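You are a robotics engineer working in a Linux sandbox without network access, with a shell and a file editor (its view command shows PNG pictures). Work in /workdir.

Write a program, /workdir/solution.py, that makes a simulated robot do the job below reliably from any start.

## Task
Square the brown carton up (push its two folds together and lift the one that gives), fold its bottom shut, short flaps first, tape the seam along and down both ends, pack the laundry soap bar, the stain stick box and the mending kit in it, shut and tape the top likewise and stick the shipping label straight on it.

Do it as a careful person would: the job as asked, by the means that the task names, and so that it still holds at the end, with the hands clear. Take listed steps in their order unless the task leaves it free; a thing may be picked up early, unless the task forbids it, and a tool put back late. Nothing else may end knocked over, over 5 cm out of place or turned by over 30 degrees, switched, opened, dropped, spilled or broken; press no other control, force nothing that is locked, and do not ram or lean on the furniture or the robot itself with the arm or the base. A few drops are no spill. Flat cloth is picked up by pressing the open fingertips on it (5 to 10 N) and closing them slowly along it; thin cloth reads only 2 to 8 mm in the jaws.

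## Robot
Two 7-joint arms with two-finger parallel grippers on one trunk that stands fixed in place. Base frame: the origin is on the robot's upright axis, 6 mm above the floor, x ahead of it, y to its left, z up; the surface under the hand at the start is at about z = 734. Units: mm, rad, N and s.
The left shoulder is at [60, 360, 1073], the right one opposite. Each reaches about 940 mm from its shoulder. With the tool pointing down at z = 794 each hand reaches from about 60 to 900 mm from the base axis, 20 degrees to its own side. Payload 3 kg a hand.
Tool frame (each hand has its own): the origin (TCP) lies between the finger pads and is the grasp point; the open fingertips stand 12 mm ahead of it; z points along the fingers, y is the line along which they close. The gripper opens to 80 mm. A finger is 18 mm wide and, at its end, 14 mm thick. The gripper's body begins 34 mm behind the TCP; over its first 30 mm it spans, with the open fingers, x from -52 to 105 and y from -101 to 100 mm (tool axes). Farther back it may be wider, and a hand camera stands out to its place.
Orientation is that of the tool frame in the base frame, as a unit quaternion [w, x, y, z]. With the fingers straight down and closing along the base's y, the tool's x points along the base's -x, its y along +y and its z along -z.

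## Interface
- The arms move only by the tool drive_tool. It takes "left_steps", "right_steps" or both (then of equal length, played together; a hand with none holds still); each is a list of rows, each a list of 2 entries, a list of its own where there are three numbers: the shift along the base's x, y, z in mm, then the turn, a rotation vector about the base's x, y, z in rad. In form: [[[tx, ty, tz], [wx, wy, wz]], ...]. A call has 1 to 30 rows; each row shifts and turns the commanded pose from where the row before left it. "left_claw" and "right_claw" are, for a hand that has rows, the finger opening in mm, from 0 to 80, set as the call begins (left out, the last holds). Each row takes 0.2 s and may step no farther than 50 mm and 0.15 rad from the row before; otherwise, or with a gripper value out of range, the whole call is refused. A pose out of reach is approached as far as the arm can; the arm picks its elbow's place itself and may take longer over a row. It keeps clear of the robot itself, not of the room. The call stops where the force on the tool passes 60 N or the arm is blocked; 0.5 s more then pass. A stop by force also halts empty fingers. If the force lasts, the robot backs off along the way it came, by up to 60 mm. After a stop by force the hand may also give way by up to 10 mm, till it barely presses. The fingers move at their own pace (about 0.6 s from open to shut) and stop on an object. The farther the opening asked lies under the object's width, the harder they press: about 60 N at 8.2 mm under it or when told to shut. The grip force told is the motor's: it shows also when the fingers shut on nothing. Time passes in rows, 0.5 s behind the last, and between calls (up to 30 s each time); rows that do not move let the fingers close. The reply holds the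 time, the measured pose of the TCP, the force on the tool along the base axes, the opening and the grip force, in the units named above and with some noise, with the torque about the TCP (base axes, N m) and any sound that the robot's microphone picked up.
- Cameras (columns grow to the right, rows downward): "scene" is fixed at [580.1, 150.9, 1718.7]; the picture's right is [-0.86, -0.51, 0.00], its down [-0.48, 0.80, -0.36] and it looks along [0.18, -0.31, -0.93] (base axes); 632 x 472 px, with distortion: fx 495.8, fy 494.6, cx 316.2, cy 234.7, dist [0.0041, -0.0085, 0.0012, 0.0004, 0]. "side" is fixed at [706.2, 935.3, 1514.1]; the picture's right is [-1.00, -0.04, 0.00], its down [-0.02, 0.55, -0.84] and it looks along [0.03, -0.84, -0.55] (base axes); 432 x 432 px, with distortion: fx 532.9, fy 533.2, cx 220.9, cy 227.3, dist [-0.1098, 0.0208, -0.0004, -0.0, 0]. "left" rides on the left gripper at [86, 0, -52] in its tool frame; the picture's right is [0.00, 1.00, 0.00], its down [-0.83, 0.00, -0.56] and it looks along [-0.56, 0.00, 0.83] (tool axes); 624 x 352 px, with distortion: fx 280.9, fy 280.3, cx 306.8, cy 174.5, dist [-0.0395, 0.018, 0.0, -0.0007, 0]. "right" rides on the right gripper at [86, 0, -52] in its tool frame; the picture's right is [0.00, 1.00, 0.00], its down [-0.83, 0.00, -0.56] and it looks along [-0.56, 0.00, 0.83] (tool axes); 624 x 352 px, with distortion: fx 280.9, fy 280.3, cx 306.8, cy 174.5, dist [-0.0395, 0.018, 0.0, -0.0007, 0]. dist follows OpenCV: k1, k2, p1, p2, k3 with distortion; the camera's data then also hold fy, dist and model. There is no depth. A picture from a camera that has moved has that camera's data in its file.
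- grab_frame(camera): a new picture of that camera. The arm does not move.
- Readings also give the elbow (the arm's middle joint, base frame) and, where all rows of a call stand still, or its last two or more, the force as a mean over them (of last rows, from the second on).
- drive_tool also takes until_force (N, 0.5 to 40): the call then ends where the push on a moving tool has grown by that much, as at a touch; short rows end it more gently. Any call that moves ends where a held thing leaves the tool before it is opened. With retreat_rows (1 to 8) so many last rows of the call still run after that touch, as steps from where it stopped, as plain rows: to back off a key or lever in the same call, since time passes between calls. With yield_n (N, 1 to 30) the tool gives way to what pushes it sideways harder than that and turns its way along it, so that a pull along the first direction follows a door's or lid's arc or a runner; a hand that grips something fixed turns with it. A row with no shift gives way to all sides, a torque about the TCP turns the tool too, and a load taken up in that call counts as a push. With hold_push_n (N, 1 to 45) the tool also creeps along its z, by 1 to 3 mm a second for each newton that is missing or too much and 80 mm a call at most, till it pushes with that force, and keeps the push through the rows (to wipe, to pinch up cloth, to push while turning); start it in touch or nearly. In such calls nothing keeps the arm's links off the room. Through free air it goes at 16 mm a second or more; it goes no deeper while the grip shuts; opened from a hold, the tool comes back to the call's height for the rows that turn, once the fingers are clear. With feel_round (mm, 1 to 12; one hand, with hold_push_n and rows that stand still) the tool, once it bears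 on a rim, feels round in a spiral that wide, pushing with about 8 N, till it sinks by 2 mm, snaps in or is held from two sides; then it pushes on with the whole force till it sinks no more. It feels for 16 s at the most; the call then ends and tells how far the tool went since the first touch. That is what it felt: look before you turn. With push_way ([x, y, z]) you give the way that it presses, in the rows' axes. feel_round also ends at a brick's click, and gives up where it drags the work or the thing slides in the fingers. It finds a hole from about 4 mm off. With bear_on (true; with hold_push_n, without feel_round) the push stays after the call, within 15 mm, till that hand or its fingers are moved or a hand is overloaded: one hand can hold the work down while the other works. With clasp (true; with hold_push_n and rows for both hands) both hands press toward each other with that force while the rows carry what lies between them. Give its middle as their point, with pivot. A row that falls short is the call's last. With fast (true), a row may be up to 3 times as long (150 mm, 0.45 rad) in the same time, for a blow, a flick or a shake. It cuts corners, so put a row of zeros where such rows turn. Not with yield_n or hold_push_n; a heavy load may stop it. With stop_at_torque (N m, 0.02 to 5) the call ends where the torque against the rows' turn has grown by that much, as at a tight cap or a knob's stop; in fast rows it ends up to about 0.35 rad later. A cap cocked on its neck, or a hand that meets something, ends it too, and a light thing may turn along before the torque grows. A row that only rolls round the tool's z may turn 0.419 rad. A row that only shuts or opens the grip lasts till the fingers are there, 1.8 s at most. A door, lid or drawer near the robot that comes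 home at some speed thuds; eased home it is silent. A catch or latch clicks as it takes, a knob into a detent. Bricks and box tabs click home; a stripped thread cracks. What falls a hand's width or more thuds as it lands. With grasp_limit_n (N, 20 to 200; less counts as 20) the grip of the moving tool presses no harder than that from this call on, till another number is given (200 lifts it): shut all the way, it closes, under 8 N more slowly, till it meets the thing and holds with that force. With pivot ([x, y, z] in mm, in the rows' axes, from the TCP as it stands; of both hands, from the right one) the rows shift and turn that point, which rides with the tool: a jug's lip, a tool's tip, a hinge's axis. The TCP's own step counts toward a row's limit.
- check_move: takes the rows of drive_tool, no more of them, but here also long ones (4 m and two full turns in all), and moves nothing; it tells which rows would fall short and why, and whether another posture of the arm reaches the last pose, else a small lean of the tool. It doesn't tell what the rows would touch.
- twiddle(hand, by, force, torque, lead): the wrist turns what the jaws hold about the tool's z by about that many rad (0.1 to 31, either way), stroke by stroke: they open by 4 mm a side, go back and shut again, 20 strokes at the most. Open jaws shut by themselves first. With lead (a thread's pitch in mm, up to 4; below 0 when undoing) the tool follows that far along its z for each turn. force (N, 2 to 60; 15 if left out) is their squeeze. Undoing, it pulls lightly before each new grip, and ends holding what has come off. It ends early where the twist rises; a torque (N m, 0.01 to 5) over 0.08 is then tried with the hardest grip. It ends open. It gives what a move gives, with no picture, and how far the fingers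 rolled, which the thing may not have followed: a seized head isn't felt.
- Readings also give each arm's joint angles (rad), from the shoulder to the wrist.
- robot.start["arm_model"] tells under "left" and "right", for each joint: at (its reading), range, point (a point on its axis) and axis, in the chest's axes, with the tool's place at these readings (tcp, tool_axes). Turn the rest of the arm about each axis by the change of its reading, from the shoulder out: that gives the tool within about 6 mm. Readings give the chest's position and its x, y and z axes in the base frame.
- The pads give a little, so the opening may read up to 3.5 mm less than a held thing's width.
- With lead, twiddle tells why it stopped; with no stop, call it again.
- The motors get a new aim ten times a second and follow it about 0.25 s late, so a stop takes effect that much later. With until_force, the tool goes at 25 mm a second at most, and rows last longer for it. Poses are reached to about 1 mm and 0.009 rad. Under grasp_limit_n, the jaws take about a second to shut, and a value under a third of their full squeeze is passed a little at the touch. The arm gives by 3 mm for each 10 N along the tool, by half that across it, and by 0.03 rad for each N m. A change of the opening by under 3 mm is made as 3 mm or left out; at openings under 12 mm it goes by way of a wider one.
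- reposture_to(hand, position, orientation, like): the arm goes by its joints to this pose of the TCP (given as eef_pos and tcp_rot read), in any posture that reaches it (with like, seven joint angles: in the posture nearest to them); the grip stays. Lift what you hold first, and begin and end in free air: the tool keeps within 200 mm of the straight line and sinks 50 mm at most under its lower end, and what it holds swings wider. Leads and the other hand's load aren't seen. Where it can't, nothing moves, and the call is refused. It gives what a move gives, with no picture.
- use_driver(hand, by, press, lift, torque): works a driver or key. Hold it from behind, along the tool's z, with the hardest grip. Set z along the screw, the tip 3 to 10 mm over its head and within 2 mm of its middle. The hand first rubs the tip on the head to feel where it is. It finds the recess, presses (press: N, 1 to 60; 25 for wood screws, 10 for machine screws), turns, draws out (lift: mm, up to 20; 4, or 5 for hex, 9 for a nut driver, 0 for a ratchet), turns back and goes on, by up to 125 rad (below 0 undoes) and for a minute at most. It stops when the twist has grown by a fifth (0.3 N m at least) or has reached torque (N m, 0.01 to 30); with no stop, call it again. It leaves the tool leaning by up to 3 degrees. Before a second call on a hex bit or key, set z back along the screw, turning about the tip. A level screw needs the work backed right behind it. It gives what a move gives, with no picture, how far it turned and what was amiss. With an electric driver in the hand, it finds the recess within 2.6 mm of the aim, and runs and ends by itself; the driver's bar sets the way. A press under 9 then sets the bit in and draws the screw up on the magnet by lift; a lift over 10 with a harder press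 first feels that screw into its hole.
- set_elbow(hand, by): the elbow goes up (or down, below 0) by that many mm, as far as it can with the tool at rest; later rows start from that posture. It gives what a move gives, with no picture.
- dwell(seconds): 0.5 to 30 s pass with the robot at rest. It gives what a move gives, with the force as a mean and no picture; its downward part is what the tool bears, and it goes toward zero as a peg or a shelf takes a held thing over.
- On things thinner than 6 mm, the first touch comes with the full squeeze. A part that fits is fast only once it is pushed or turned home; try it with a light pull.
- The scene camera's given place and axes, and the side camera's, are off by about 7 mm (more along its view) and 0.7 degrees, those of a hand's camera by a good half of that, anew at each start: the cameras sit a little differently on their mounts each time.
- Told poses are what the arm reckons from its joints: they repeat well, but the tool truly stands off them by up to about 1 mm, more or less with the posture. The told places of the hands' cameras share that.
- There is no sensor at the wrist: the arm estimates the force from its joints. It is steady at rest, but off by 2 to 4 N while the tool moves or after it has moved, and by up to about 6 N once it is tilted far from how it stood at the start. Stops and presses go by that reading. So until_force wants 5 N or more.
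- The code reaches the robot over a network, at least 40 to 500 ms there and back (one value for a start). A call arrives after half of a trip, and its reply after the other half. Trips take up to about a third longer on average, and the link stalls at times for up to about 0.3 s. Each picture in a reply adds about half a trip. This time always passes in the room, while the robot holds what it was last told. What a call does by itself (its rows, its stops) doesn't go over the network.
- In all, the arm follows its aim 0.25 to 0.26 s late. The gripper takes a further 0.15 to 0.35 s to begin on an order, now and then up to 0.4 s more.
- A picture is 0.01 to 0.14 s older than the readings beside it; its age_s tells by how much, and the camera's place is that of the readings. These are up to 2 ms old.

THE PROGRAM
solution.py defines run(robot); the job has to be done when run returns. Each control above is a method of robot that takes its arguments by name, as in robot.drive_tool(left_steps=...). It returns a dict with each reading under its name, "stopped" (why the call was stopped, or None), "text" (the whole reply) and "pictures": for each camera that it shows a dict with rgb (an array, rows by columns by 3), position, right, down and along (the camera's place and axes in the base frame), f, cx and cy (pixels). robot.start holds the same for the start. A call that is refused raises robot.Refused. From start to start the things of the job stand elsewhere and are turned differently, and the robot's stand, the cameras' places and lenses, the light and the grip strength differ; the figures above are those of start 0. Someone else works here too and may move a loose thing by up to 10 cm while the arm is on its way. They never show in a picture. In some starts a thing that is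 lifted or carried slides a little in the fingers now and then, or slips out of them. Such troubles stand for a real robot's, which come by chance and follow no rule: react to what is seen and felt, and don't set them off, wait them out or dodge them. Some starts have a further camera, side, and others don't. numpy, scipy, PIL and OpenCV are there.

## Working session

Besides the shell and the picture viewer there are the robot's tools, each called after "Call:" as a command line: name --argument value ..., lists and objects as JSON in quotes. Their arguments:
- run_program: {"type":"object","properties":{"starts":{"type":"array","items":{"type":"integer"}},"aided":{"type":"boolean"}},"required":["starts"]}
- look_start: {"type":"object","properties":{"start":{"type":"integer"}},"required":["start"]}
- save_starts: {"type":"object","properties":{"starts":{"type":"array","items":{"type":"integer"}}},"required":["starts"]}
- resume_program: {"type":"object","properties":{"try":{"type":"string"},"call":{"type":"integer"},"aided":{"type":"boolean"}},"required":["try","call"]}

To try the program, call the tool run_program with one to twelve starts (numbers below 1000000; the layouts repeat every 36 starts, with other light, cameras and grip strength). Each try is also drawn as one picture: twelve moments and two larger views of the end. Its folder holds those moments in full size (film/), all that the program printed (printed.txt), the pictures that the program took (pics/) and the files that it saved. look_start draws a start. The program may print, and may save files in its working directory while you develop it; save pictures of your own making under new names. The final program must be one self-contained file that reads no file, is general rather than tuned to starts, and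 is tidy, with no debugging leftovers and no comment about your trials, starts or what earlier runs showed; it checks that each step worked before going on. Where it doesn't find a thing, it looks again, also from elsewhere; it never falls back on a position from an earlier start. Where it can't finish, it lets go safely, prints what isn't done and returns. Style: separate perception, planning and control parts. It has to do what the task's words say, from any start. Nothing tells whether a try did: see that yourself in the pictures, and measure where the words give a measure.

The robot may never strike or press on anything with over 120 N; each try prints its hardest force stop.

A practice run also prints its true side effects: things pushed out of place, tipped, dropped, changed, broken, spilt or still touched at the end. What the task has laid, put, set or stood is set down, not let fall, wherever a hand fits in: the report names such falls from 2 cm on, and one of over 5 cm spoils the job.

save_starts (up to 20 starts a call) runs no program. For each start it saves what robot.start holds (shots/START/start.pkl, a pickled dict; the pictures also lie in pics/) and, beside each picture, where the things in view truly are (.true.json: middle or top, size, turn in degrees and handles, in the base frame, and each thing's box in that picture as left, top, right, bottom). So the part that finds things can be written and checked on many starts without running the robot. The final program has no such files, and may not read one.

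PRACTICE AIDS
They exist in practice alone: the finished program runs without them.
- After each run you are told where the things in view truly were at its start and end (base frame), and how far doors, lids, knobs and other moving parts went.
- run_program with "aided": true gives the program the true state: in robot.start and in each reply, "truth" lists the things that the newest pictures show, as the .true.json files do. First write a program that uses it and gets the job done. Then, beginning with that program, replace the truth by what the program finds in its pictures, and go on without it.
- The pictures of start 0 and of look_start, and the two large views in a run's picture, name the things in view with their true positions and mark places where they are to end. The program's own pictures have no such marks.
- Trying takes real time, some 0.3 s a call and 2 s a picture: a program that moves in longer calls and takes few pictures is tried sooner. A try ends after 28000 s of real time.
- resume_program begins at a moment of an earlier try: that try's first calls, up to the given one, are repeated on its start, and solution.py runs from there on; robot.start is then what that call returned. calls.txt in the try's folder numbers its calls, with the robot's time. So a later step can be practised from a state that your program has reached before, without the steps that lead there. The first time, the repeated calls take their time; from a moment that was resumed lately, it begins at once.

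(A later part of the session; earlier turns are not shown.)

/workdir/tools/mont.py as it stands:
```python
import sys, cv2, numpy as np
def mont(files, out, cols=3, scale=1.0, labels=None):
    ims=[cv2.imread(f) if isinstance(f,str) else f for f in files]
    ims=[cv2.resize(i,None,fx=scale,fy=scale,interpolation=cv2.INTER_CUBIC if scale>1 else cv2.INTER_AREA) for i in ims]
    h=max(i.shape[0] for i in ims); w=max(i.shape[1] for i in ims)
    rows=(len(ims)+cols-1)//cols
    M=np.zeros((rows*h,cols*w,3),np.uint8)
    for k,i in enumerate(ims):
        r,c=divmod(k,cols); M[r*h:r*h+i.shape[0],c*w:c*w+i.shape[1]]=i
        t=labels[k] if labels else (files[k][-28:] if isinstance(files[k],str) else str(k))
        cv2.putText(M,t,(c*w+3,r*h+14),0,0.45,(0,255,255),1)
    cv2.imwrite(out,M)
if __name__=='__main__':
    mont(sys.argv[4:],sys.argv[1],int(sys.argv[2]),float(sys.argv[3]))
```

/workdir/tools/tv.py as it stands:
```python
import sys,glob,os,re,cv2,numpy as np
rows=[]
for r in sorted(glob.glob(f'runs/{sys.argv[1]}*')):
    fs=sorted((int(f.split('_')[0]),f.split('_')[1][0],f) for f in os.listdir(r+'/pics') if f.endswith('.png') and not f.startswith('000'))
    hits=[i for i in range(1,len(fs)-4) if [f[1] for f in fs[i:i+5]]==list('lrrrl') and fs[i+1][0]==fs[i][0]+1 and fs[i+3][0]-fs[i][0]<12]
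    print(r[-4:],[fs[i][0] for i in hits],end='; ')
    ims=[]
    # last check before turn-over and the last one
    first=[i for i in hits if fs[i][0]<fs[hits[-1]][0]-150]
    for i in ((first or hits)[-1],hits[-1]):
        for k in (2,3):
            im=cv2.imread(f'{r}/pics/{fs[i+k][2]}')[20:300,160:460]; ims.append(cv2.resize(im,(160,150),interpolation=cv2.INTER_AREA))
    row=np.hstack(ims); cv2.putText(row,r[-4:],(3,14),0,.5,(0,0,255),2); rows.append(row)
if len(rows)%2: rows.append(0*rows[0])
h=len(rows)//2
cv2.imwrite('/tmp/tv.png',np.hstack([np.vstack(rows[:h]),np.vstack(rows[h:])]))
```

```bash
cd /workdir; cmp solution.py runs/154_start2161/solution.py && echo "solution.py = tested 154"; sed -i 's/fs\[i+3\]\[0\]-fs\[i\]\[0\]<16\]/fs[i+3][0]-fs[i][0]<12]/' tools/tv.py; timeout 500 ./py tools/tv.py 154_ 2>&1 | tail -3; echo; ./py tools/mont.py /tmp/m.png 4 0.55 runs/154_*/film/11_*; for r in runs/154_*; do echo -n "${r: -4}: "; ls $r/pics/*.png | xargs -n1 basename | grep -v '^0' | sed 's/.png//;s/_left/l/;s/_right/r/' | tr '\n' ' '; echo; done
```

```text
solution.py = tested 154
2161 [226, 584]; 2162 [204, 575]; 2163 [196, 564]; 2164 [199, 570]; 2165 [219, 516]; 2166 [200, 581]; 2167 [241, 529]; 2168 [217, 509]; 2169 [266, 659]; 2170 [201, 576]; 2171 [200, 505]; 2172 [235, 561]; 
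2161: 110l 111r 114l 127l 128r 140l 141r 152l 153r 165l 166r 177r 226l 227r 230r 233r 254l 255r 267l 268r 271r 296r 333r 353r 356r 361r 367r 381r 394l 397l 400l 404r 432r 470r 489r 501l 502r 514l 515r 525l 526r 538r 584l 585r 588r 592r 596l 605r 610r 624l 625r 644l 645r 
2162: 104l 105r 117l 118r 130l 131r 143l 144r 155r 204l 205r 208r 212r 233l 234r 246l 247r 250r 272r 276l 279l 283l 287r 337r 362r 376r 379r 383r 392r 405r 419l 422l 425l 429r 445r 472r 485r 497l 498r 509l 510r 521l 522r 534r 575l 576r 580r 584r 588l 596r 602r 617l 618r 636l 637r 
2163: 104l 105r 117l 118r 131l 132r 144l 145r 156r 196l 197r 200r 204r 226l 227r 239l 240r 245r 275r 300r 314r 317r 321r 328r 341r 351l 354l 357l 360r 435r 461r 475r 485l 486r 498l 499r 511l 512r 523r 564l 565r 568r 572r 576l 585r 590r 602l 603r 622l 623r 
2164: 100r 112l 113r 126l 127r 139l 140r 151r 199l 200r 204r 207r 229l 230r 241l 242r 245r 257r 261l 264l 267l 270r 285r 324r 345r 348r 352r 359r 374r 387l 390l 393l 396r 418r 456r 476r 487l 488r 500l 501r 511l 512r 523r 570l 571r 574r 577r 581l 589r 595r 608l 609r 628l 629r 
2165: 108l 109r 122l 123r 134r 146r 149r 152r 156l 157r 160r 164r 174r 219l 220r 223r 226r 247l 248r 259l 260r 264r 283r 309r 324r 327r 331r 338r 351r 364l 367l 370l 373r 388r 414r 427r 439l 440r 452l 453r 464l 465r 476r 516l 517r 520r 524r 527l 536r 543r 556l 557r 576l 577r 
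2166: 104l 105r 117l 118r 130l 131r 142l 143r 154r 200l 201r 204r 209r 230l 231r 241l 242r 247l 283l 321l 341l 344l 348l 355l 368l 385l 389l 392l 396l 433l 470l 490l 500l 501r 513l 514r 525l 526r 537r 581l 582r 585r 588r 592l 602r 607r 619l 620r 639l 640r 
2167: 101l 102r 115l 116r 128l 129r 141l 142r 153r 168r 171r 174r 178l 179r 182r 185r 195r 241l 242r 245r 249r 270l 271r 282l 283r 286r 311r 338r 351r 354r 359r 367r 381r 384r 402r 427r 441r 453l 454r 465l 466r 477l 478r 489r 529l 530r 533r 538r 541l 549r 554r 567l 568r 588l 589r 
2168: 108l 109r 112l 124l 125r 136l 137r 149l 150r 161l 162r 173r 217l 218r 221r 226r 246l 247r 258l 259r 264r 279r 304r 318r 321r 325r 333r 348r 358l 361l 365l 368r 380r 406r 419r 431l 432r 444l 445r 455l 456r 467r 509l 510r 513r 516r 520l 528r 534r 546l 547r 568l 569r 
2169: 111l 114r 118l 119r 121l 139l 140r 153l 154r 157l 169l 170r 183l 184r 195l 196r 208l 209r 221r 266l 267r 271r 274r 296l 297r 308l 309r 312r 316r 325r 341r 344r 366r 404r 424r 439l 443l 446l 449r 515r 552r 571r 582l 583r 594l 595r 606l 607r 617r 659l 660r 663r 667r 670l 679r 684r 696l 697r 716l 717r 
2170: 103l 104r 117l 118r 130l 131r 143l 144r 155r 201l 202r 205r 208r 230l 231r 242l 243r 252l 255l 258l 262r 285r 316r 330r 344l 347l 350l 354r 358r 365r 378r 381r 393r 425r 445r 456l 457r 470l 471r 482l 483r 493r 507r 510r 513r 516l 517r 520r 524r 534r 576l 577r 580r 584r 588l 597r 603r 618l 619r 637l 638r 
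2171: 106l 107r 119l 120r 132l 133r 144l 145r 157r 200l 201r 204r 207r 228l 229r 240l 241r 244l 262l 288l 302l 305l 310l 317l 332l 347l 350l 353l 356l 375l 399l 415l 426l 427r 438l 439r 450l 451r 463r 505l 506r 509r 512r 516l 524r 531r 545l 546r 565l 566r 
2172: 100l 101r 113l 114r 127l 128r 140l 141r 152r 163r 167r 170r 173l 174r 178r 181r 191r 235l 236r 239r 242r 264l 265r 276l 277r 281r 325r 350r 364r 367r 371r 378r 392r 405l 409l 412l 415r 433r 458r 472r 483l 484r 496l 497r 508l 509r 519r 561l 562r 565r 568r 571l 580r 587r 599l 600r 620l 621r 
```

View /tmp/tv.png

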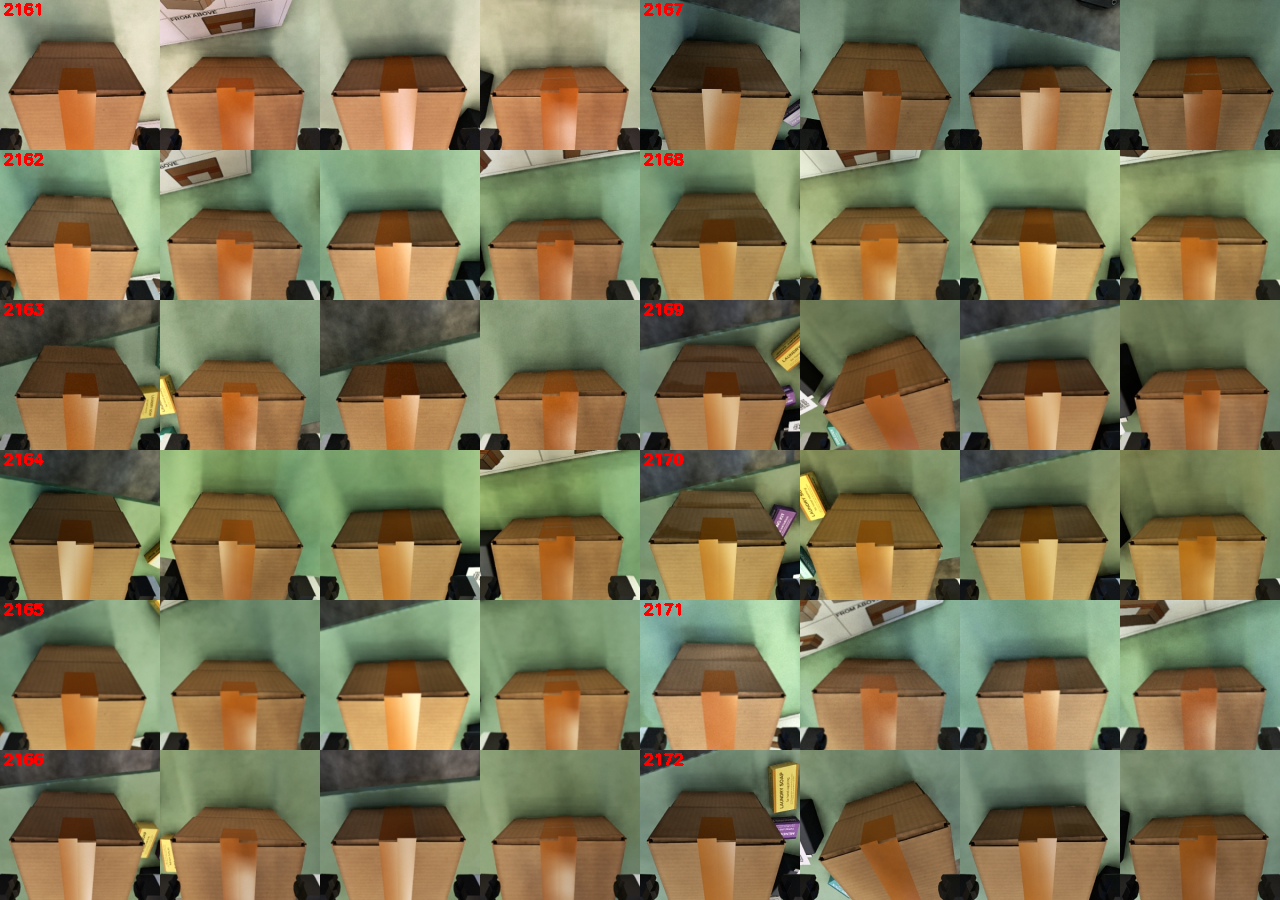

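View /tmp/m.png

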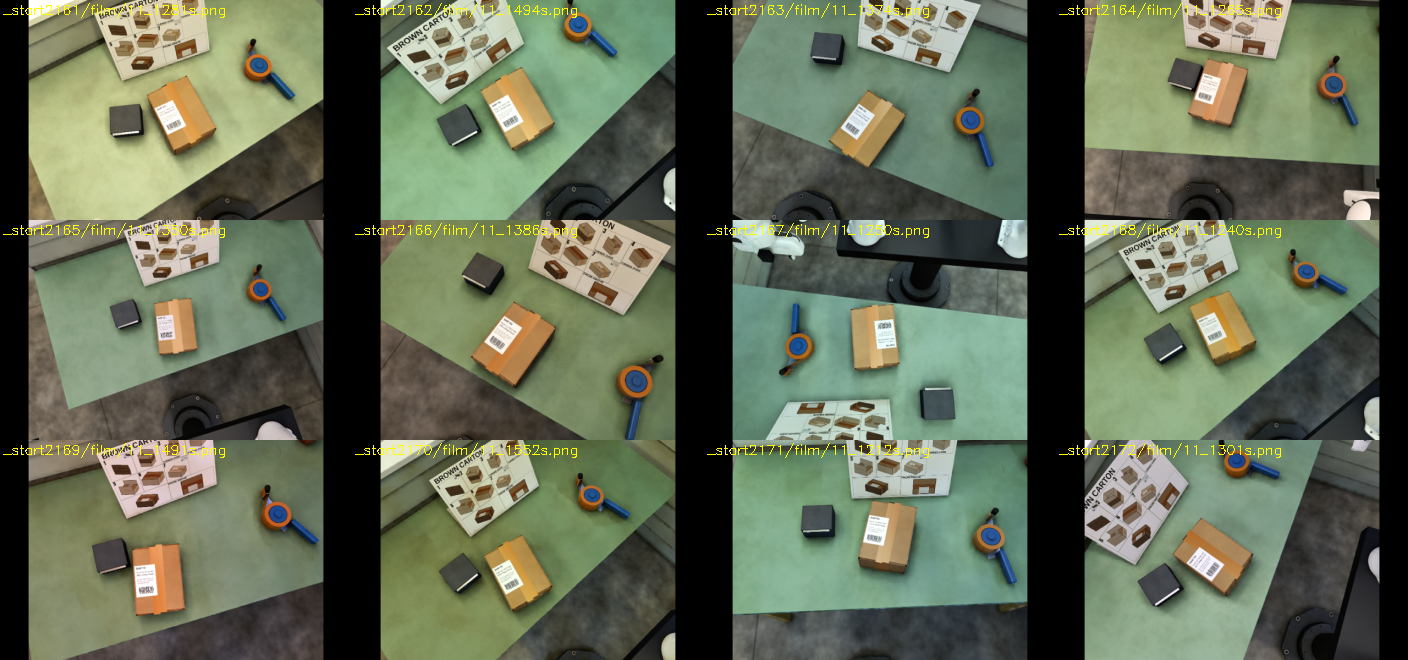

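```bash
cd /workdir && cmp solution.py bak/solution_154.py && echo same && ls runs/154_start2162/pics | tail -40 | tr '\n' ' ' && echo && ./py tools/mont.py /tmp/m.png 2 0.9 runs/154_start2162/pics/485_right.png runs/154_start2164/pics/476_right.png; ./py tools/mont.py /tmp/g.png 3 0.6 runs/154_start2165/pics/{146,149,152}_right.png runs/154_start2167/pics/{168,171,174}_right.png runs/154_start2170/pics/{507,510,513}_right.png runs/154_start2172/pics/{163,167,170}_right.png; ls -la /tmp/m.png /tmp/g.png; for s in 2165 2167 2170 2172; do echo == $s; cat runs/154_start$s/printed.txt | tail -20; done
```

```text
same
472_right.json 472_right.png 485_right.json 485_right.png 497_left.json 497_left.png 498_right.json 498_right.png 509_left.json 509_left.png 510_right.json 510_right.png 521_left.json 521_left.png 522_right.json 522_right.png 534_right.json 534_right.png 575_left.json 575_left.png 576_right.json 576_right.png 580_right.json 580_right.png 584_right.json 584_right.png 588_left.json 588_left.png 596_right.json 596_right.png 602_right.json 602_right.png 617_left.json 617_left.png 618_right.json 618_right.png 636_left.json 636_left.png 637_right.json 637_right.png 
-rw-r--r-- 1 agent agent 1273279 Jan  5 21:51 /tmp/g.png
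-rw-r--r-- 1 agent agent  471013 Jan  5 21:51 /tmp/m.png
== 2165
== 2167
== 2170
== 2172
```

View /tmp/m.png

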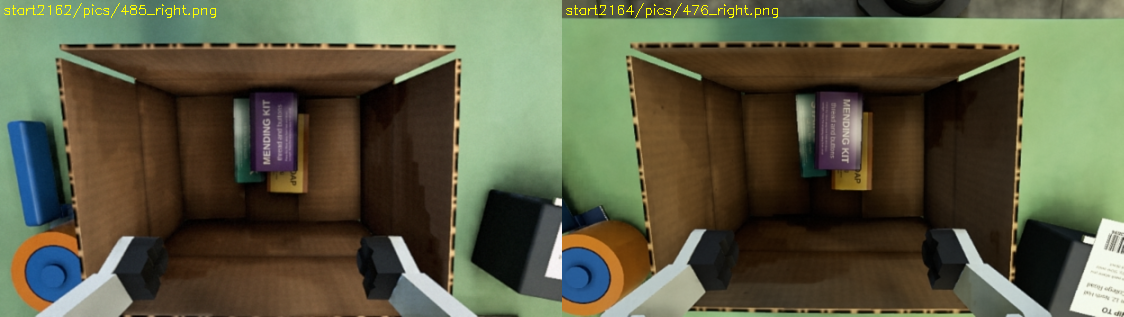

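View /tmp/g.png

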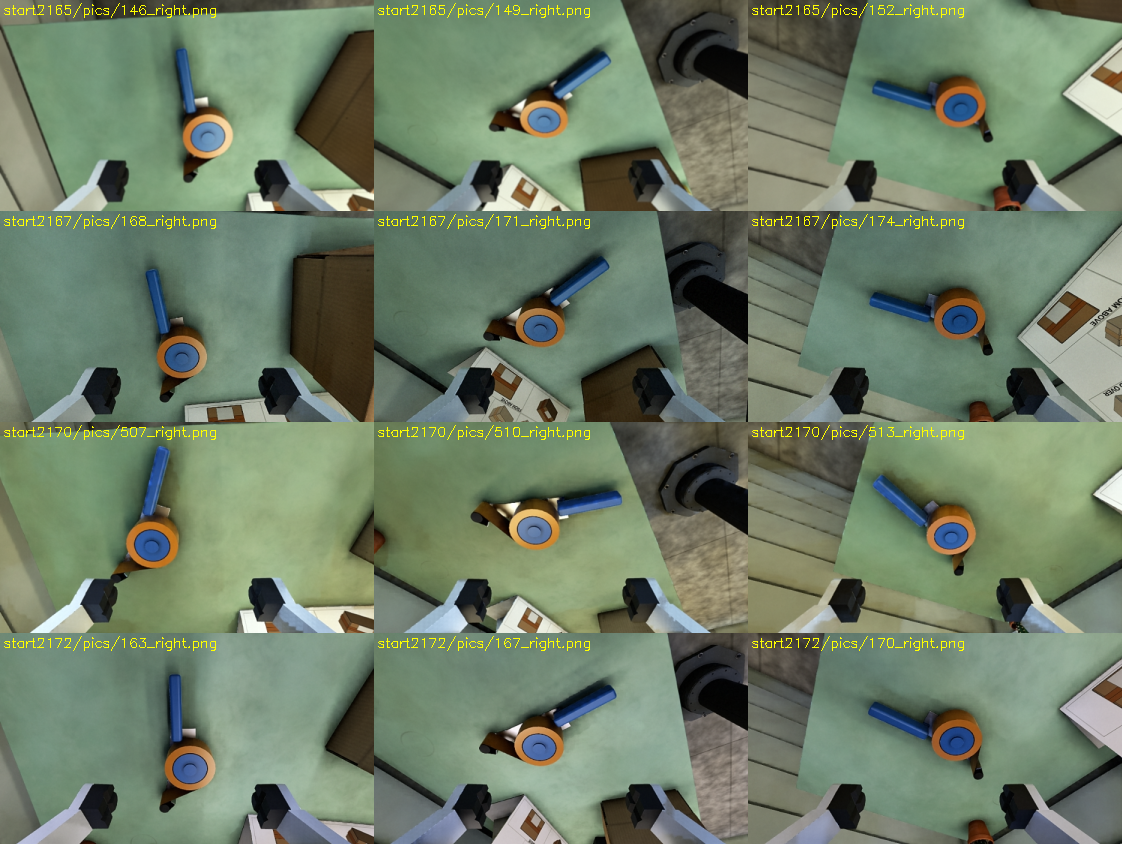

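```bash
cd /workdir && ls runs/154_start2165; for p in "2165 146" "2167 168" "2170 507" "2172 163"; do set -- $p; echo "== $1 (picture at $2)"; ls runs/154_start$1/pics | grep png | awk -F_ -v n=$2 '$1+0>n-45 && $1+0<n+25' | tr '\n' ' '; echo; awk -v n=$2 '$1+0>=n-14 && $1+0<=n' runs/154_start$1/calls.txt | cut -c1-260; done
```

```text
calls.txt
film
film.png
pics
printed.txt
solution.py
== 2165 (picture at 146)
108_left.png 109_right.png 122_left.png 123_right.png 134_right.png 146_right.png 149_right.png 152_right.png 156_left.png 157_right.png 160_right.png 164_right.png 
132 404.2 s drive_tool
133 405.6 s drive_tool
134 406.8 s drive_tool
135 407.1 s grab_frame
136 413.0 s drive_tool
137 414.5 s drive_tool
138 416.1 s reposture_to
139 417.6 s reposture_to
140 420.2 s drive_tool
141 422.7 s drive_tool
142 426.1 s drive_tool
143 427.5 s drive_tool
144 427.8 s grab_frame
145 432.3 s drive_tool
146 433.6 s drive_tool
== 2167 (picture at 168)
128_left.png 129_right.png 141_left.png 142_right.png 153_right.png 168_right.png 171_right.png 174_right.png 178_left.png 179_right.png 182_right.png 185_right.png 
154 405.0 s grab_frame
155 411.5 s drive_tool
156 412.7 s drive_tool
157 413.9 s reposture_to
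158 415.3 s reposture_to
159 417.7 s drive_tool
160 419.9 s drive_tool
161 423.1 s drive_tool
162 424.2 s drive_tool
163 424.3 s grab_frame
164 428.4 s drive_tool
165 429.4 s drive_tool
166 431.2 s drive_tool
167 433.0 s drive_tool
168 434.3 s reposture_to
== 2170 (picture at 507)
470_left.png 471_right.png 482_left.png 483_right.png 493_right.png 507_right.png 510_right.png 513_right.png 516_left.png 517_right.png 520_right.png 524_right.png 
493 1296.6 s drive_tool
494 1298.2 s drive_tool
495 1299.7 s drive_tool
496 1301.2 s drive_tool
497 1304.5 s drive_tool
498 1310.1 s drive_tool
499 1312.6 s drive_tool
500 1315.5 s drive_tool
501 1320.2 s drive_tool
502 1323.0 s drive_tool
503 1324.3 s reposture_to
504 1331.3 s drive_tool
505 1332.8 s drive_tool
506 1338.1 s drive_tool
507 1344.7 s drive_tool
== 2172 (picture at 163)
127_left.png 128_right.png 140_left.png 141_right.png 152_right.png 163_right.png 167_right.png 170_right.png 173_left.png 174_right.png 178_right.png 181_right.png 
149 405.7 s drive_tool
150 405.8 s grab_frame
151 411.5 s drive_tool
152 412.7 s drive_tool
153 414.1 s reposture_to
154 415.4 s reposture_to
155 417.8 s drive_tool
156 419.9 s drive_tool
157 423.5 s drive_tool
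158 424.7 s drive_tool
159 424.8 s grab_frame
160 428.8 s drive_tool
161 429.8 s drive_tool
162 432.4 s drive_tool
163 434.7 s drive_tool
```

```bash
cd /workdir && grep -n -i "slip\|def .*gun" solution.py | cut -c1-170
```

```text
819:def holding_gun(back, lean):
827:def swinging_gun(angle, facing, lean, side=1):
832:def gun_flip(gun, place, facing, lean):
840:def pinching_gun(gun, spot, lean, side):
846:def gun_tipping(gun, goal):
855:def gun_at(x, z, tilt, y=0.):
1429:    def gun_grip(self):
1437:    def _gun_places(self, yaws):
1441:    def _gun_pinch(self):
1449:    def gun_righting(self):
1466:    def gun_flipping(self):
1481:    def gun_aside(self, strokes):
1520:        def beside_gun(pose):
1553:    def gun_grip_apart(self):
1647:    def dragging_gun(self):
1652:        def strokes_there(gun, _):
1777:class Slipped(Failure):
1842:            with contextlib.suppress(Slipped):
1883:                    raise Slipped(reason)
2498:    def free_gun(self):
2508:    def grip_gun(self):
2527:    def put_gun(self, place, hold):
2537:    def move_gun(self, place):
2545:    def right_gun(self, plan):
2558:    def flip_gun(self, plan):
2592:    def return_gun(self):
2785:        swing, slip = self.take_label()
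2789:            self.lay_label([spot @ pose @ root @ (root @ slip).inverse() for pose in laying(swing)])
2790:            if (laid := self.eyes.laid_label()) or not (slip := self.bring_label(swing)):
2799:        """Peels the label off and brings it over the carton; gives the hand's swing and the label's slip in it."""
2810:            if (slip := self.bring_label(swing)) or not self.eyes.label_on_feeder():
2811:                return swing, slip or self.bring_label(swing) or Pose(0 * X)
2815:        """Takes the left hand over the carton; gives the label's slip in it, or None if none shows there."""
2822:            if slip := held_label(arms.pose("left") @ label_root(swing), views):
2823:                return slip
```

```bash
cd /workdir && sed -n 2490,2660p solution.py; for p in "2165 134 165" "2167 153 186" "2170 483 525" "2172 152 182"; do set -- $p; echo "== $1"; awk -v a=$2 -v b=$3 '$1+0>=a-10 && $1+0<=b {printf "%s:%s:%s ", $1,$2,substr($4,1,4)}' runs/154_start$1/calls.txt; echo; done
```

```text
        self.arms.wait(15)
        self.arms.move(flaps(range(85, 9, -15)))
        self.arms.shift(HANDS, 60 * Z, step=25)
        if min(self.eyes.measure_standing(height, (50, 50))[0].long_flaps) < 30:
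            raise Failure("the long flaps do not stay folded")

    # Tape

    def free_gun(self):
        """Draws the gun into the open if it cannot be gripped where it lies; gives the plan of the grip."""
        for _ in range(4):
            self.lay_flat(GUN)
            if plan := self.planner.gun_grip():
                return plan
            self.drag(GUN, self.planner.dragging_gun())
            self.eyes.seek(GUN)
        raise Failure("the tape gun cannot be reached")

    def grip_gun(self):
        """Grips the gun by its handle; gives the hand's pose in the gun's frame."""
        for _ in range(5):
            plan = self.free_gun()
            self.arms.travel(plan.strokes[0])
            if self.eyes.update([self.eyes.snap("right")], GUN):
                self.gun_home = None
                continue
            grip = self.scene.poses[GUN] @ plan.option
            if not self.arms.go("right", grip + 6 * Z, step=5, until_force=14):
                self.arms.go("right", grip, step=3)
                self.arms.jaws("right", 0)
            if 16 < self.arms.gap("right") < 28:
                self.gun_home = self.gun_home or self.scene.poses[GUN]
                return plan.option
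            self.arms.jaws("right", 56)
            self.arms.shift(["right"], 90 * Z, step=20)
        raise Failure("the tape gun could not be gripped")

    def put_gun(self, place, hold):
        """Lays the gun down; tells whether it was in the fingers till then."""
        with self.arms.carrying():
            if self.arms.holds("right"):
                self.arms.set_down(Stroke("right", [place @ hold], 56, carried(GUN_BALLS, hold.inverse())), GUN)
                self.scene.poses[GUN] = place
                return True
        self.scene.poses[GUN] = flat(*self.arms.pose("right").p[:2], self.scene.table, place.yaw)
        return False

    def move_gun(self, place):
        hold = self.grip_gun()
        with self.arms.carrying():
            self.arms.shift(["right"], 90 * Z, step=20)
        if not self.put_gun(place, hold):
            self.eyes.seek(GUN)
            self.free_gun()

    def right_gun(self, plan):
        """Pinches the gun that stands on an edge, slides it into the open and tips it onto its plate."""
        arms, (pinch, slide, _) = self.arms, plan.strokes
        arms.travel(pinch._replace(poses=pinch.poses + slide.poses))
        if not arms.go("right", pinch.poses[-1], step=5, until_force=10):
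            arms.jaws("right", 0)
            with contextlib.suppress(FellShort), arms.carrying():
                arms.go("right", *slide.poses, step=12, twist=.06)
                self.scene.poses[GUN] = plan.option
            arms.jaws("right", 80)
        with contextlib.suppress(FellShort):
            arms.go("right", arms.aim["right"] @ Pose(-45 * Z), step=8)

    def flip_gun(self, plan):
        """Lifts the gun by its handle's end, so lightly that it swings down, and lays it on its other side."""
        arms, (raising_way, laying_way) = self.arms, gun_flip(self.scene.poses[GUN], *plan.option)
        arms.travel(plan.strokes[1], above=70)
        if not arms.go("right", raising_way[0], step=5, until_force=10):
            arms.jaws("right", 0, limit=20)
            with arms.carrying():
                arms.go("right", *raising_way, step=18)
                hanging = Stroke("right", laying_way, 22, HANGING_GUN_BALLS)
                arms.travel(hanging, without=[GUN], twist=.09, open_jaws=False)
                arms.go("right", *laying_way, step=12, twist=.06)
            arms.jaws("right", 56)
            self.scene.poses[GUN] = plan.option[0]
        arms.shift(["right"], 70 * Z, step=20)

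    def tape(self, height):
        place = self.scene.poses[GUN]
        for _ in range(8):
            self.hold_flaps_shut(height)
            try:
                hold = self.grip_gun()
                with contextlib.suppress(Failure), self.arms.carrying():
                    self.run_tape(height, hold)
                laid = self.put_gun(place if height == OPEN_HEIGHT else self.gun_home, hold)
            finally:
                self.arms.shift(["left"], 90 * Z, step=15)
                self.scene.set_carton(self.carton, (2 * HALF_LONG, 2 * HALF_WIDE, height + 60))
            if not laid:
                self.eyes.seek(GUN)
                self.free_gun()
            if self.eyes.taped(height):
                return
        raise Failure("the tape does not cover the seam and both ends")

    def return_gun(self):
        for _ in range(7):
            if rows_between(self.scene.poses[GUN], self.gun_home, 20, .2) < 1:
                return
            self.move_gun(self.gun_home)
        raise Failure("the tape gun is not back in its place")

    def hold_flaps_shut(self, height):
        arms, top = self.arms, self.carton + Z * height
        arms.travel(Stroke("left", [top @ straddling(0), top @ steadying("left", 0)]), above=95)
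        arms.swing_elbow("left")
        arms.go("left", top @ straddling(10), step=10)
        arms.go("left", top @ straddling(-12), step=4, rest=2)
        self.scene.set_carton(self.carton, (2 * HALF_LONG, 2 * HALF_WIDE, height))

    def run_tape(self, height, hold):
        """Rolls the gun up the far end, along the seam and down the near end, feeling for each face, and cuts.

        Pressing on an end turns the handle between weak fingers, so the hand twists ahead till the tape is heard to
        take or the roller is felt to bear.
        """
        arms, top, gap = self.arms, self.carton + Z * height, self.arms.gap("right")

        def roll(stations, lift=0., twist=0., step=4):
            way = [top @ (gun_at(*station) + lift * Z) @ twisted(hold, twist) for station in stations]
            arms.go("right", *way, step=step, twist=.05, rest=2)
            return arms.force("right") @ top.R

        def check_running():
            if "rip" not in (sounds := arms.sounds()) or "snap" in sounds:
                raise Failure("the tape did not run along the seam")

        def roll_on_end(stations, sense, free, lift=0.):
            enough = 5 if "rip" in arms.sounds() else 7.5
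            for twist in TAPE_TWISTS:
                if sense * (free - roll(stations[:1], lift, sense * twist))[0] > enough or "rip" in arms.sounds():
                    return roll(stations, lift, sense * min(1.4 * twist + .5, twist + 5))
            raise Failure("the tape does not take")

        arms.shift(["right"], 90 * Z, step=20)
        arms.swing_elbow("right")
        arms.travel(self.planner.tape_stroke(self.carton, height, hold), without=[GUN], twist=.11, open_jaws=False)
        arms.swing_elbow("right")
        free = roll(TAPE_APPROACH, step=25)
        arms.sounds()
        roll_on_end(TAPE_UP, -1, free)
        free, lift = roll(TAPE_OVER), 0
        for station in TAPE_ON:
            lift += np.clip((roll([station], lift) - free)[2] - 11, -12, 12) / 2.6
        check_running()
        arms.go("left", top @ straddling(15), top @ (straddling(40) + 80 * Y), top @ steadying("left", 25), step=20)
        arms.swing_elbow("left")
        arms.go("left", top @ steadying("left", -9), step=5, rest=2)
        arms.swing_elbow("right")
        roll(TAPE_ALONG, lift, step=9)
        check_running()
        free = roll(TAPE_ROUND[:2], lift)
        arms.sounds()
        roll(TAPE_ROUND[2:], lift)
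        roll_on_end(TAPE_DOWN, 1, free, lift)
        twist = min(np.degrees((arms.gap("right") - gap) / 20), 12)
        for station in TAPE_CUT:
            roll([station], lift, twist)
            if "snap" in arms.sounds():
                break
        roll(TAPE_LEAVE[:1], lift)
        roll(TAPE_LEAVE[1:], step=25)

    # Packing
== 2165
124:378.7:grab 125:387.5:driv 126:389.7:driv 127:389.9:grab 128:390.4:grab 129:395.3:driv 130:397.4:driv 131:397.7:grab 132:404.2:driv 133:405.6:driv 134:406.8:driv 135:407.1:grab 136:413.0:driv 137:414.5:driv 138:416.1:repo 139:417.6:repo 140:420.2:driv 141:422.7:driv 142:426.1:driv 143:427.5:driv 144:427.8:grab 145:432.3:driv 146:433.6:driv 147:435.7:driv 148:437.7:driv 149:439.0:repo 150:445.3:driv 151:446.7:driv 152:450.7:driv 153:452.7:driv 154:454.1:driv 155:455.5:driv 156:457.0:driv 157:460.2:driv 158:465.6:driv 159:468.0:driv 160:470.8:driv 161:475.6:driv 162:478.1:driv 163:479.6:repo 164:486.4:driv 165:487.8:driv 
== 2167
143:381.1:driv 144:381.2:grab 145:390.0:driv 146:391.9:driv 147:392.0:grab 148:392.2:grab 149:396.4:driv 150:397.6:driv 151:397.7:grab 152:403.7:driv 153:404.9:driv 154:405.0:grab 155:411.5:driv 156:412.7:driv 157:413.9:repo 158:415.3:repo 159:417.7:driv 160:419.9:driv 161:423.1:driv 162:424.2:driv 163:424.3:grab 164:428.4:driv 165:429.4:driv 166:431.2:driv 167:433.0:driv 168:434.3:repo 169:441.2:driv 170:442.4:driv 171:443.6:repo 172:447.4:driv 173:449.2:driv 174:450.4:driv 175:451.6:driv 176:452.8:driv 177:455.8:driv 178:460.9:driv 179:463.1:driv 180:465.7:driv 181:470.1:driv 182:471.4:repo 183:473.8:driv 184:474.8:repo 185:481.4:driv 186:482.5:driv 
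== 2170
473:1242.8:grab 474:1249.8:driv 475:1252.1:driv 476:1253.9:repo 477:1255.6:repo 478:1258.3:driv 479:1260.9:driv 480:1264.7:driv 481:1266.2:driv 482:1266.6:grab 483:1271.4:driv 484:1272.7:driv 485:1276.1:driv 486:1278.0:driv 487:1279.6:repo 488:1281.1:repo 489:1287.2:driv 490:1288.7:driv 491:1290.4:repo 492:1294.5:driv 493:1296.6:driv 494:1298.2:driv 495:1299.7:driv 496:1301.2:driv 497:1304.5:driv 498:1310.1:driv 499:1312.6:driv 500:1315.5:driv 501:1320.2:driv 502:1323.0:driv 503:1324.3:repo 504:1331.3:driv 505:1332.8:driv 506:1338.1:driv 507:1344.7:driv 508:1346.3:driv 509:1349.9:driv 510:1355.6:driv 511:1358.3:driv 512:1363.5:driv 513:1369.2:driv 514:1370.7:driv 515:1372.5:driv 516:1374.6:driv 517:1377.3:driv 518:1379.1:driv 519:1381.2:driv 520:1386.1:driv 521:1389.8:repo 522:1392.0:driv 523:1392.5:grab 524:1393.1:grab 525:1397.6:driv 
== 2172
142:393.2:driv 143:393.3:grab 144:393.4:grab 145:397.1:driv 146:398.3:driv 147:398.4:grab 148:404.5:driv 149:405.7:driv 150:405.8:grab 151:411.5:driv 152:412.7:driv 153:414.1:repo 154:415.4:repo 155:417.8:driv 156:419.9:driv 157:423.5:driv 158:424.7:driv 159:424.8:grab 160:428.8:driv 161:429.8:driv 162:432.4:driv 163:434.7:driv 164:435.9:repo 165:441.7:driv 166:443.4:repo 167:444.6:driv 168:446.0:repo 169:449.8:driv 170:451.6:driv 171:452.8:driv 172:455.8:driv 173:461.0:driv 174:463.2:driv 175:465.8:driv 176:470.2:driv 177:472.6:driv 178:473.7:repo 179:480.3:driv 180:481.5:driv 181:485.7:driv 182:491.7:driv 
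```

```bash
cd /workdir && ./py tools/mont.py /tmp/g2.png 3 0.6 runs/154_start2165/pics/{123,134,146}_right.png runs/154_start2167/pics/{142,153,168}_right.png runs/154_start2170/pics/{483,493,507}_right.png runs/154_start2172/pics/{141,152,163}_right.png; for s in $(seq 2161 2172); do echo "$s: $(ls runs/154_start$s/pics | grep png | sed 's/_right.png/R/;s/_left.png/L/;s/_scene.png/S/;s/_side.png/D/' | tr '\n' ' ')"; done
```

```text
2161: 000L 000R 000S 000D 004L 005R 008L 009R 013L 014R 025R 042L 046R 063L 067R 071L 072R 075L 095L 096R 110L 111R 114L 127L 128R 140L 141R 152L 153R 165L 166R 177R 226L 227R 230R 233R 254L 255R 267L 268R 271R 296R 333R 353R 356R 361R 367R 381R 394L 397L 400L 404R 432R 470R 489R 501L 502R 514L 515R 525L 526R 538R 584L 585R 588R 592R 596L 605R 610R 624L 625R 644L 645R 
2162: 000L 000R 000S 000D 003L 004R 008L 010R 013L 015R 040L 044R 048L 049R 052L 072L 073R 086L 087R 091L 104L 105R 117L 118R 130L 131R 143L 144R 155R 204L 205R 208R 212R 233L 234R 246L 247R 250R 272R 276L 279L 283L 287R 337R 362R 376R 379R 383R 392R 405R 419L 422L 425L 429R 445R 472R 485R 497L 498R 509L 510R 521L 522R 534R 575L 576R 580R 584R 588L 596R 602R 617L 618R 636L 637R 
2163: 000L 000R 000S 000D 003L 004R 008L 009R 013L 014R 040L 044R 048L 049R 052L 073L 074R 086L 087R 090L 104L 105R 117L 118R 131L 132R 144L 145R 156R 196L 197R 200R 204R 226L 227R 239L 240R 245R 275R 300R 314R 317R 321R 328R 341R 351L 354L 357L 360R 435R 461R 475R 485L 486R 498L 499R 511L 512R 523R 564L 565R 568R 572R 576L 585R 590R 602L 603R 622L 623R 
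2164: 000L 000R 000S 000D 003L 004R 008L 009R 012L 013R 036L 040R 044L 045R 048L 068L 069R 082L 083R 086L 099L 100R 112L 113R 126L 127R 139L 140R 151R 199L 200R 204R 207R 229L 230R 241L 242R 245R 257R 261L 264L 267L 270R 285R 324R 345R 348R 352R 359R 374R 387L 390L 393L 396R 418R 456R 476R 487L 488R 500L 501R 511L 512R 523R 570L 571R 574R 577R 581L 589R 595R 608L 609R 628L 629R 
2165: 000L 000R 000S 000D 004L 005R 009L 010R 014L 015R 026L 027R 030L 051L 052R 065L 066R 069L 082L 083R 095L 096R 108L 109R 122L 123R 134R 146R 149R 152R 156L 157R 160R 164R 174R 219L 220R 223R 226R 247L 248R 259L 260R 264R 283R 309R 324R 327R 331R 338R 351R 364L 367L 370L 373R 388R 414R 427R 439L 440R 452L 453R 464L 465R 476R 516L 517R 520R 524R 527L 536R 543R 556L 557R 576L 577R 
2166: 000L 000R 000S 000D 003L 004R 008L 009R 013L 014R 039L 043R 047L 048R 051L 071L 072R 085L 086R 089L 104L 105R 117L 118R 130L 131R 142L 143R 154R 200L 201R 204R 209R 230L 231R 241L 242R 247L 283L 321L 341L 344L 348L 355L 368L 385L 389L 392L 396L 433L 470L 490L 500L 501R 513L 514R 525L 526R 537R 581L 582R 585R 588R 592L 602R 607R 619L 620R 639L 640R 
2167: 000L 000R 000S 000D 003L 004R 008L 009R 013L 014R 038L 042R 046L 047R 050L 070L 071R 083L 084R 087L 101L 102R 115L 116R 128L 129R 141L 142R 153R 168R 171R 174R 178L 179R 182R 185R 195R 241L 242R 245R 249R 270L 271R 282L 283R 286R 311R 338R 351R 354R 359R 367R 381R 384R 402R 427R 441R 453L 454R 465L 466R 477L 478R 489R 529L 530R 533R 538R 541L 549R 554R 567L 568R 588L 589R 
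2168: 000L 000R 000S 000D 003L 004R 008L 009R 012L 014R 039L 043R 064L 068R 072L 073R 075L 096L 097R 108L 109R 112L 124L 125R 136L 137R 149L 150R 161L 162R 173R 217L 218R 221R 226R 246L 247R 258L 259R 264R 279R 304R 318R 321R 325R 333R 348R 358L 361L 365L 368R 380R 406R 419R 431L 432R 444L 445R 455L 456R 467R 509L 510R 513R 516R 520L 528R 534R 546L 547R 568L 569R 
2169: 000L 000R 000S 000D 003L 004R 008L 009R 013L 014R 038L 042L 046L 049L 053R 073L 077R 093L 097R 111L 114R 118L 119R 121L 139L 140R 153L 154R 157L 169L 170R 183L 184R 195L 196R 208L 209R 221R 266L 267R 271R 274R 296L 297R 308L 309R 312R 316R 325R 341R 344R 366R 404R 424R 439L 443L 446L 449R 515R 552R 571R 582L 583R 594L 595R 606L 607R 617R 659L 660R 663R 667R 670L 679R 684R 696L 697R 716L 717R 
2170: 000L 000R 000S 000D 004L 005R 009L 010R 014L 015R 041L 045R 049L 050R 053L 072L 073R 085L 086R 090L 103L 104R 117L 118R 130L 131R 143L 144R 155R 201L 202R 205R 208R 230L 231R 242L 243R 252L 255L 258L 262R 285R 316R 330R 344L 347L 350L 354R 358R 365R 378R 381R 393R 425R 445R 456L 457R 470L 471R 482L 483R 493R 507R 510R 513R 516L 517R 520R 524R 534R 576L 577R 580R 584R 588L 597R 603R 618L 619R 637L 638R 
2171: 000L 000R 000S 000D 004L 005R 008L 009R 013L 014R 042L 046R 050L 051R 054L 074L 075R 088L 089R 093L 106L 107R 119L 120R 132L 133R 144L 145R 157R 200L 201R 204R 207R 228L 229R 240L 241R 244L 262L 288L 302L 305L 310L 317L 332L 347L 350L 353L 356L 375L 399L 415L 426L 427R 438L 439R 450L 451R 463R 505L 506R 509R 512R 516L 524R 531R 545L 546R 565L 566R 
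2172: 000L 000R 000S 000D 003L 004R 008L 009R 013L 014R 037L 041R 045L 046R 049L 069L 070R 082L 083R 086L 100L 101R 113L 114R 127L 128R 140L 141R 152R 163R 167R 170R 173L 174R 178R 181R 191R 235L 236R 239R 242R 264L 265R 276L 277R 281R 325R 350R 364R 367R 371R 378R 392R 405L 409L 412L 415R 433R 458R 472R 483L 484R 496L 497R 508L 509R 519R 561L 562R 565R 568R 571L 580R 587R 599L 600R 620L 621R 
```

View /tmp/g2.png

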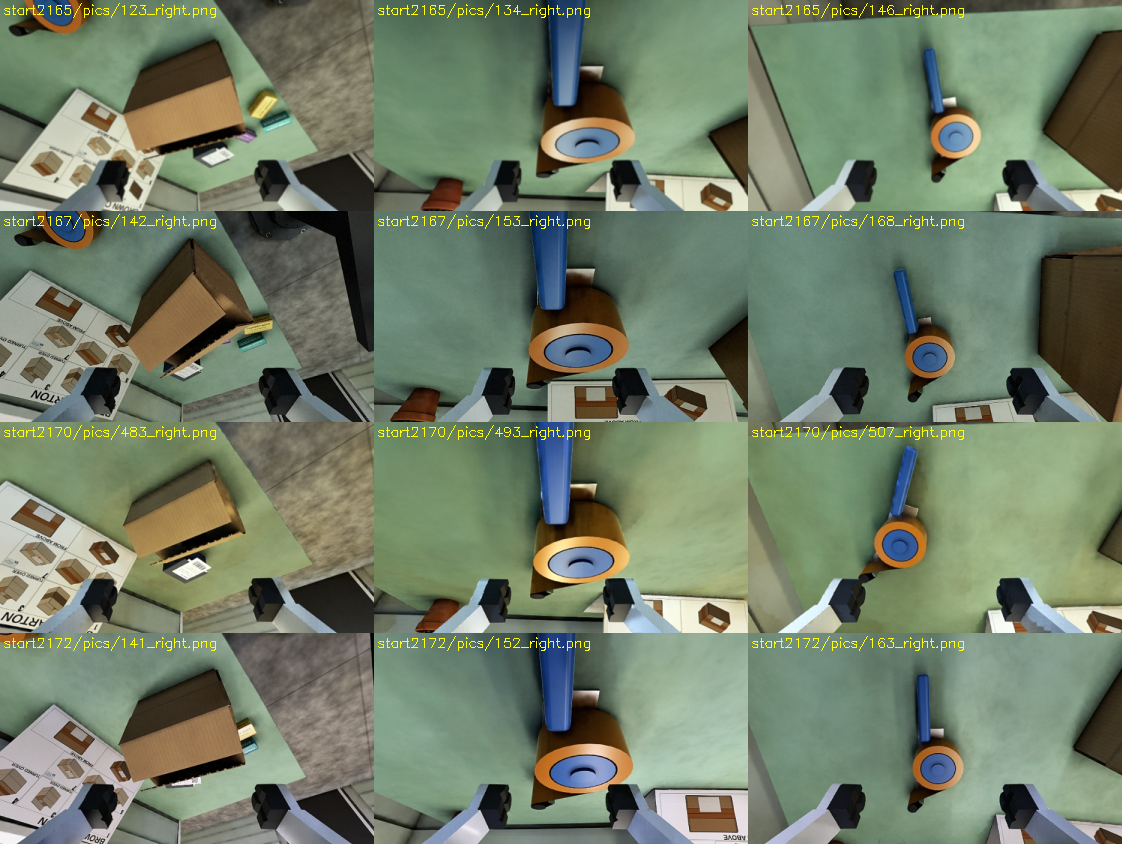

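```bash
cd /workdir && sed -n 2660,2782p solution.py; ./py tools/mont.py /tmp/g3.png 5 0.42 runs/154_start2162/pics/{250_right,272_right,276_left,283_left,287_right}.png runs/154_start2164/pics/{245_right,257_right,261_left,267_left,270_right}.png runs/154_start2169/pics/{312_right,316_right,325_right,341_right,344_right}.png runs/154_start2170/pics/{252_left,258_left,262_right,344_left,354_right}.png runs/154_start2163/pics/{341_right,351_left,360_right,435_right,475_right}.png runs/154_start2169/pics/{424_right,439_left,449_right,515_right,571_right}.png
```

```text
    # Packing

    def pack(self):
        """Packs the goods, the kit last; one that cannot be taken where it lies, or twice was not, is shifted."""
        waiting, misses = list(GOODS), 0
        for _ in range(30):
            for name in waiting:
                self.lay_flat(name)
            names = waiting[:-1] or waiting
            plans = {name: self.planner.good_grip(self.packer, name) for name in names}
            name = next((name for name in names if plans[name]), names[0])
            moving = (misses >= 2 or not plans[name]) and self.planner.dragging_free(self.packer, name)
            if moving or not plans[name]:
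                self.drag(name, moving)
                self.eyes.seek(name)
                misses = 0
            elif self.pack_good(name, plans[name], waiting):
                waiting.remove(name)
                del self.scene.poses[name]
                if not waiting:
                    return
                self.gather([name for name in GOODS if name not in waiting])
                misses = 0
            else:
                misses += 1
        raise Failure("not packed: " + ", ".join(waiting))

    def pack_good(self, name, plan, loose):
        """One attempt to bring a good into the carton; tells whether it then lies there."""
        arms, hand, (end, lean, play) = self.arms, self.packer, plan.option
        arms.travel(plan.strokes[0]._replace(gap=80))
        if self.eyes.update([self.eyes.snap(hand)], *loose):
            return False
        pose, hold = self.scene.poses[name] @ flat(0, 0, 0, end), holding_good(name, lean)
        load = carried(edge_balls(GOODS[name], 0), hold.inverse())
        way = [self.carton @ station for station in stowing(name, len(GOODS) - len(loose), hand)]
        stowed = False
        try:
            with contextlib.suppress(Stopped), arms.carrying():
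                if not self.take_good(name, pose, pose @ hold, GOODS[name][1] + play):
                    self.eyes.seek(name)
                    return False
                arms.travel(Stroke(hand, way, GOODS[name][1], load), without=[name], twist=.11, open_jaws=False)
                if self.eyes.hangs_well(hand, name, arms.pose(hand) @ hold.inverse()):
                    stowed = self.stow(name, way)
        finally:
            with arms.carrying():
                if arms.holds(hand):
                    arms.set_down(Stroke(hand, [pose @ hold], GOODS[name][1] + play, load), name)
        self.look_inside()
        if len(seen_in_carton(name, self.inside, self.carton)) or (stowed and name == SOAP):
            return True
        try:
            self.eyes.seek(name)
        except Missing:
            if stowed:
                return True
            raise
        return False

    def take_good(self, name, pose, grip, wide):
        """Grips a good, the boxes as lightly as the jaws allow, and lifts it; tells whether it is held."""
        arms, hand, width = self.arms, self.packer, GOODS[name][1]
        for kept in (.75, .75, 0):
            arms.go(hand, grip + 65 * Z, step=20, jaws={hand: wide})
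            if name != SOAP:
                arms.open_in_step(hand, wide)
            arms.go(hand, grip + 24 * Z, step=20, rest=2, jaws={hand: wide})
            if arms.go(hand, grip, step=4, until_force=7) or not self.eyes.lies_between_fingers(hand, name, pose):
                break
            if name == SOAP:
                arms.grip_firmly(hand, width)
            else:
                arms.grip_lightly(hand, width)
            least = max(kept * arms.squeeze(hand), .6)
            arms.go(hand, grip + 12 * Z, step=3, rest=5)
            if arms.squeeze(hand) >= least:
                arms.go(hand, grip + 45 * Z, step=10)
                return True
            arms.go(hand, grip + Z, step=4)
            arms.jaws(hand, wide)
        arms.go(hand, grip + 45 * Z, step=10)
        return False

    def stow(self, name, way):
        """Lets a good go in the carton; tells whether it was held all the way."""
        arms, hand = self.arms, self.packer
        try:
            with arms.carrying():
                arms.go(hand, *way[:-1], step=10, rest=1)
                if arms.go(hand, way[-1], step=3, until_force=7):
                    arms.go(hand, way[-1] + Z * (arms.aim[hand].p - way[-1].p), step=3, twist=.05)
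            held = arms.holds(hand)
            arms.jaws(hand, GOODS[name][1] + 7)
            return held
        finally:
            arms.go(hand, *[pose for pose in way[-2:1:-1] if pose.p[2] > arms.aim[hand].p[2]], way[2] + 60 * Z, step=12)

    def gather(self, packed):
        """Draws the goods toward the carton's middle till the short flaps can swing past them.

        A closing finger draws a good along, while the hand's body at the end wall keeps the carton from following.
        """
        arms, hand = self.arms, self.packer
        for _ in range(4):
            seen = [x for name in packed for x, _, _ in seen_in_carton(name, self.inside, self.carton)]
            edge = max(seen, key=abs, default=0)
            if abs(edge) <= 52:
                return
            way, gap = gathering(edge)
            way = [self.carton @ pose for pose in way]
            arms.travel(Stroke(hand, way, gap))
            arms.go(hand, *way, step=12, rest=2)
            if arms.press(hand, 4, 14):
                arms.jaws(hand, 13)
            arms.go(hand, arms.aim[hand] + 15 * Z, *way[-2::-1], step=12)
            self.look_inside()

    def look_inside(self):
        views = self.eyes.look(self.carton.p, {self.packer: (0, 30, -30)}, 84, 340)
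        self.inside = needed(views or None, "look into the carton")[0]

    # Label
```

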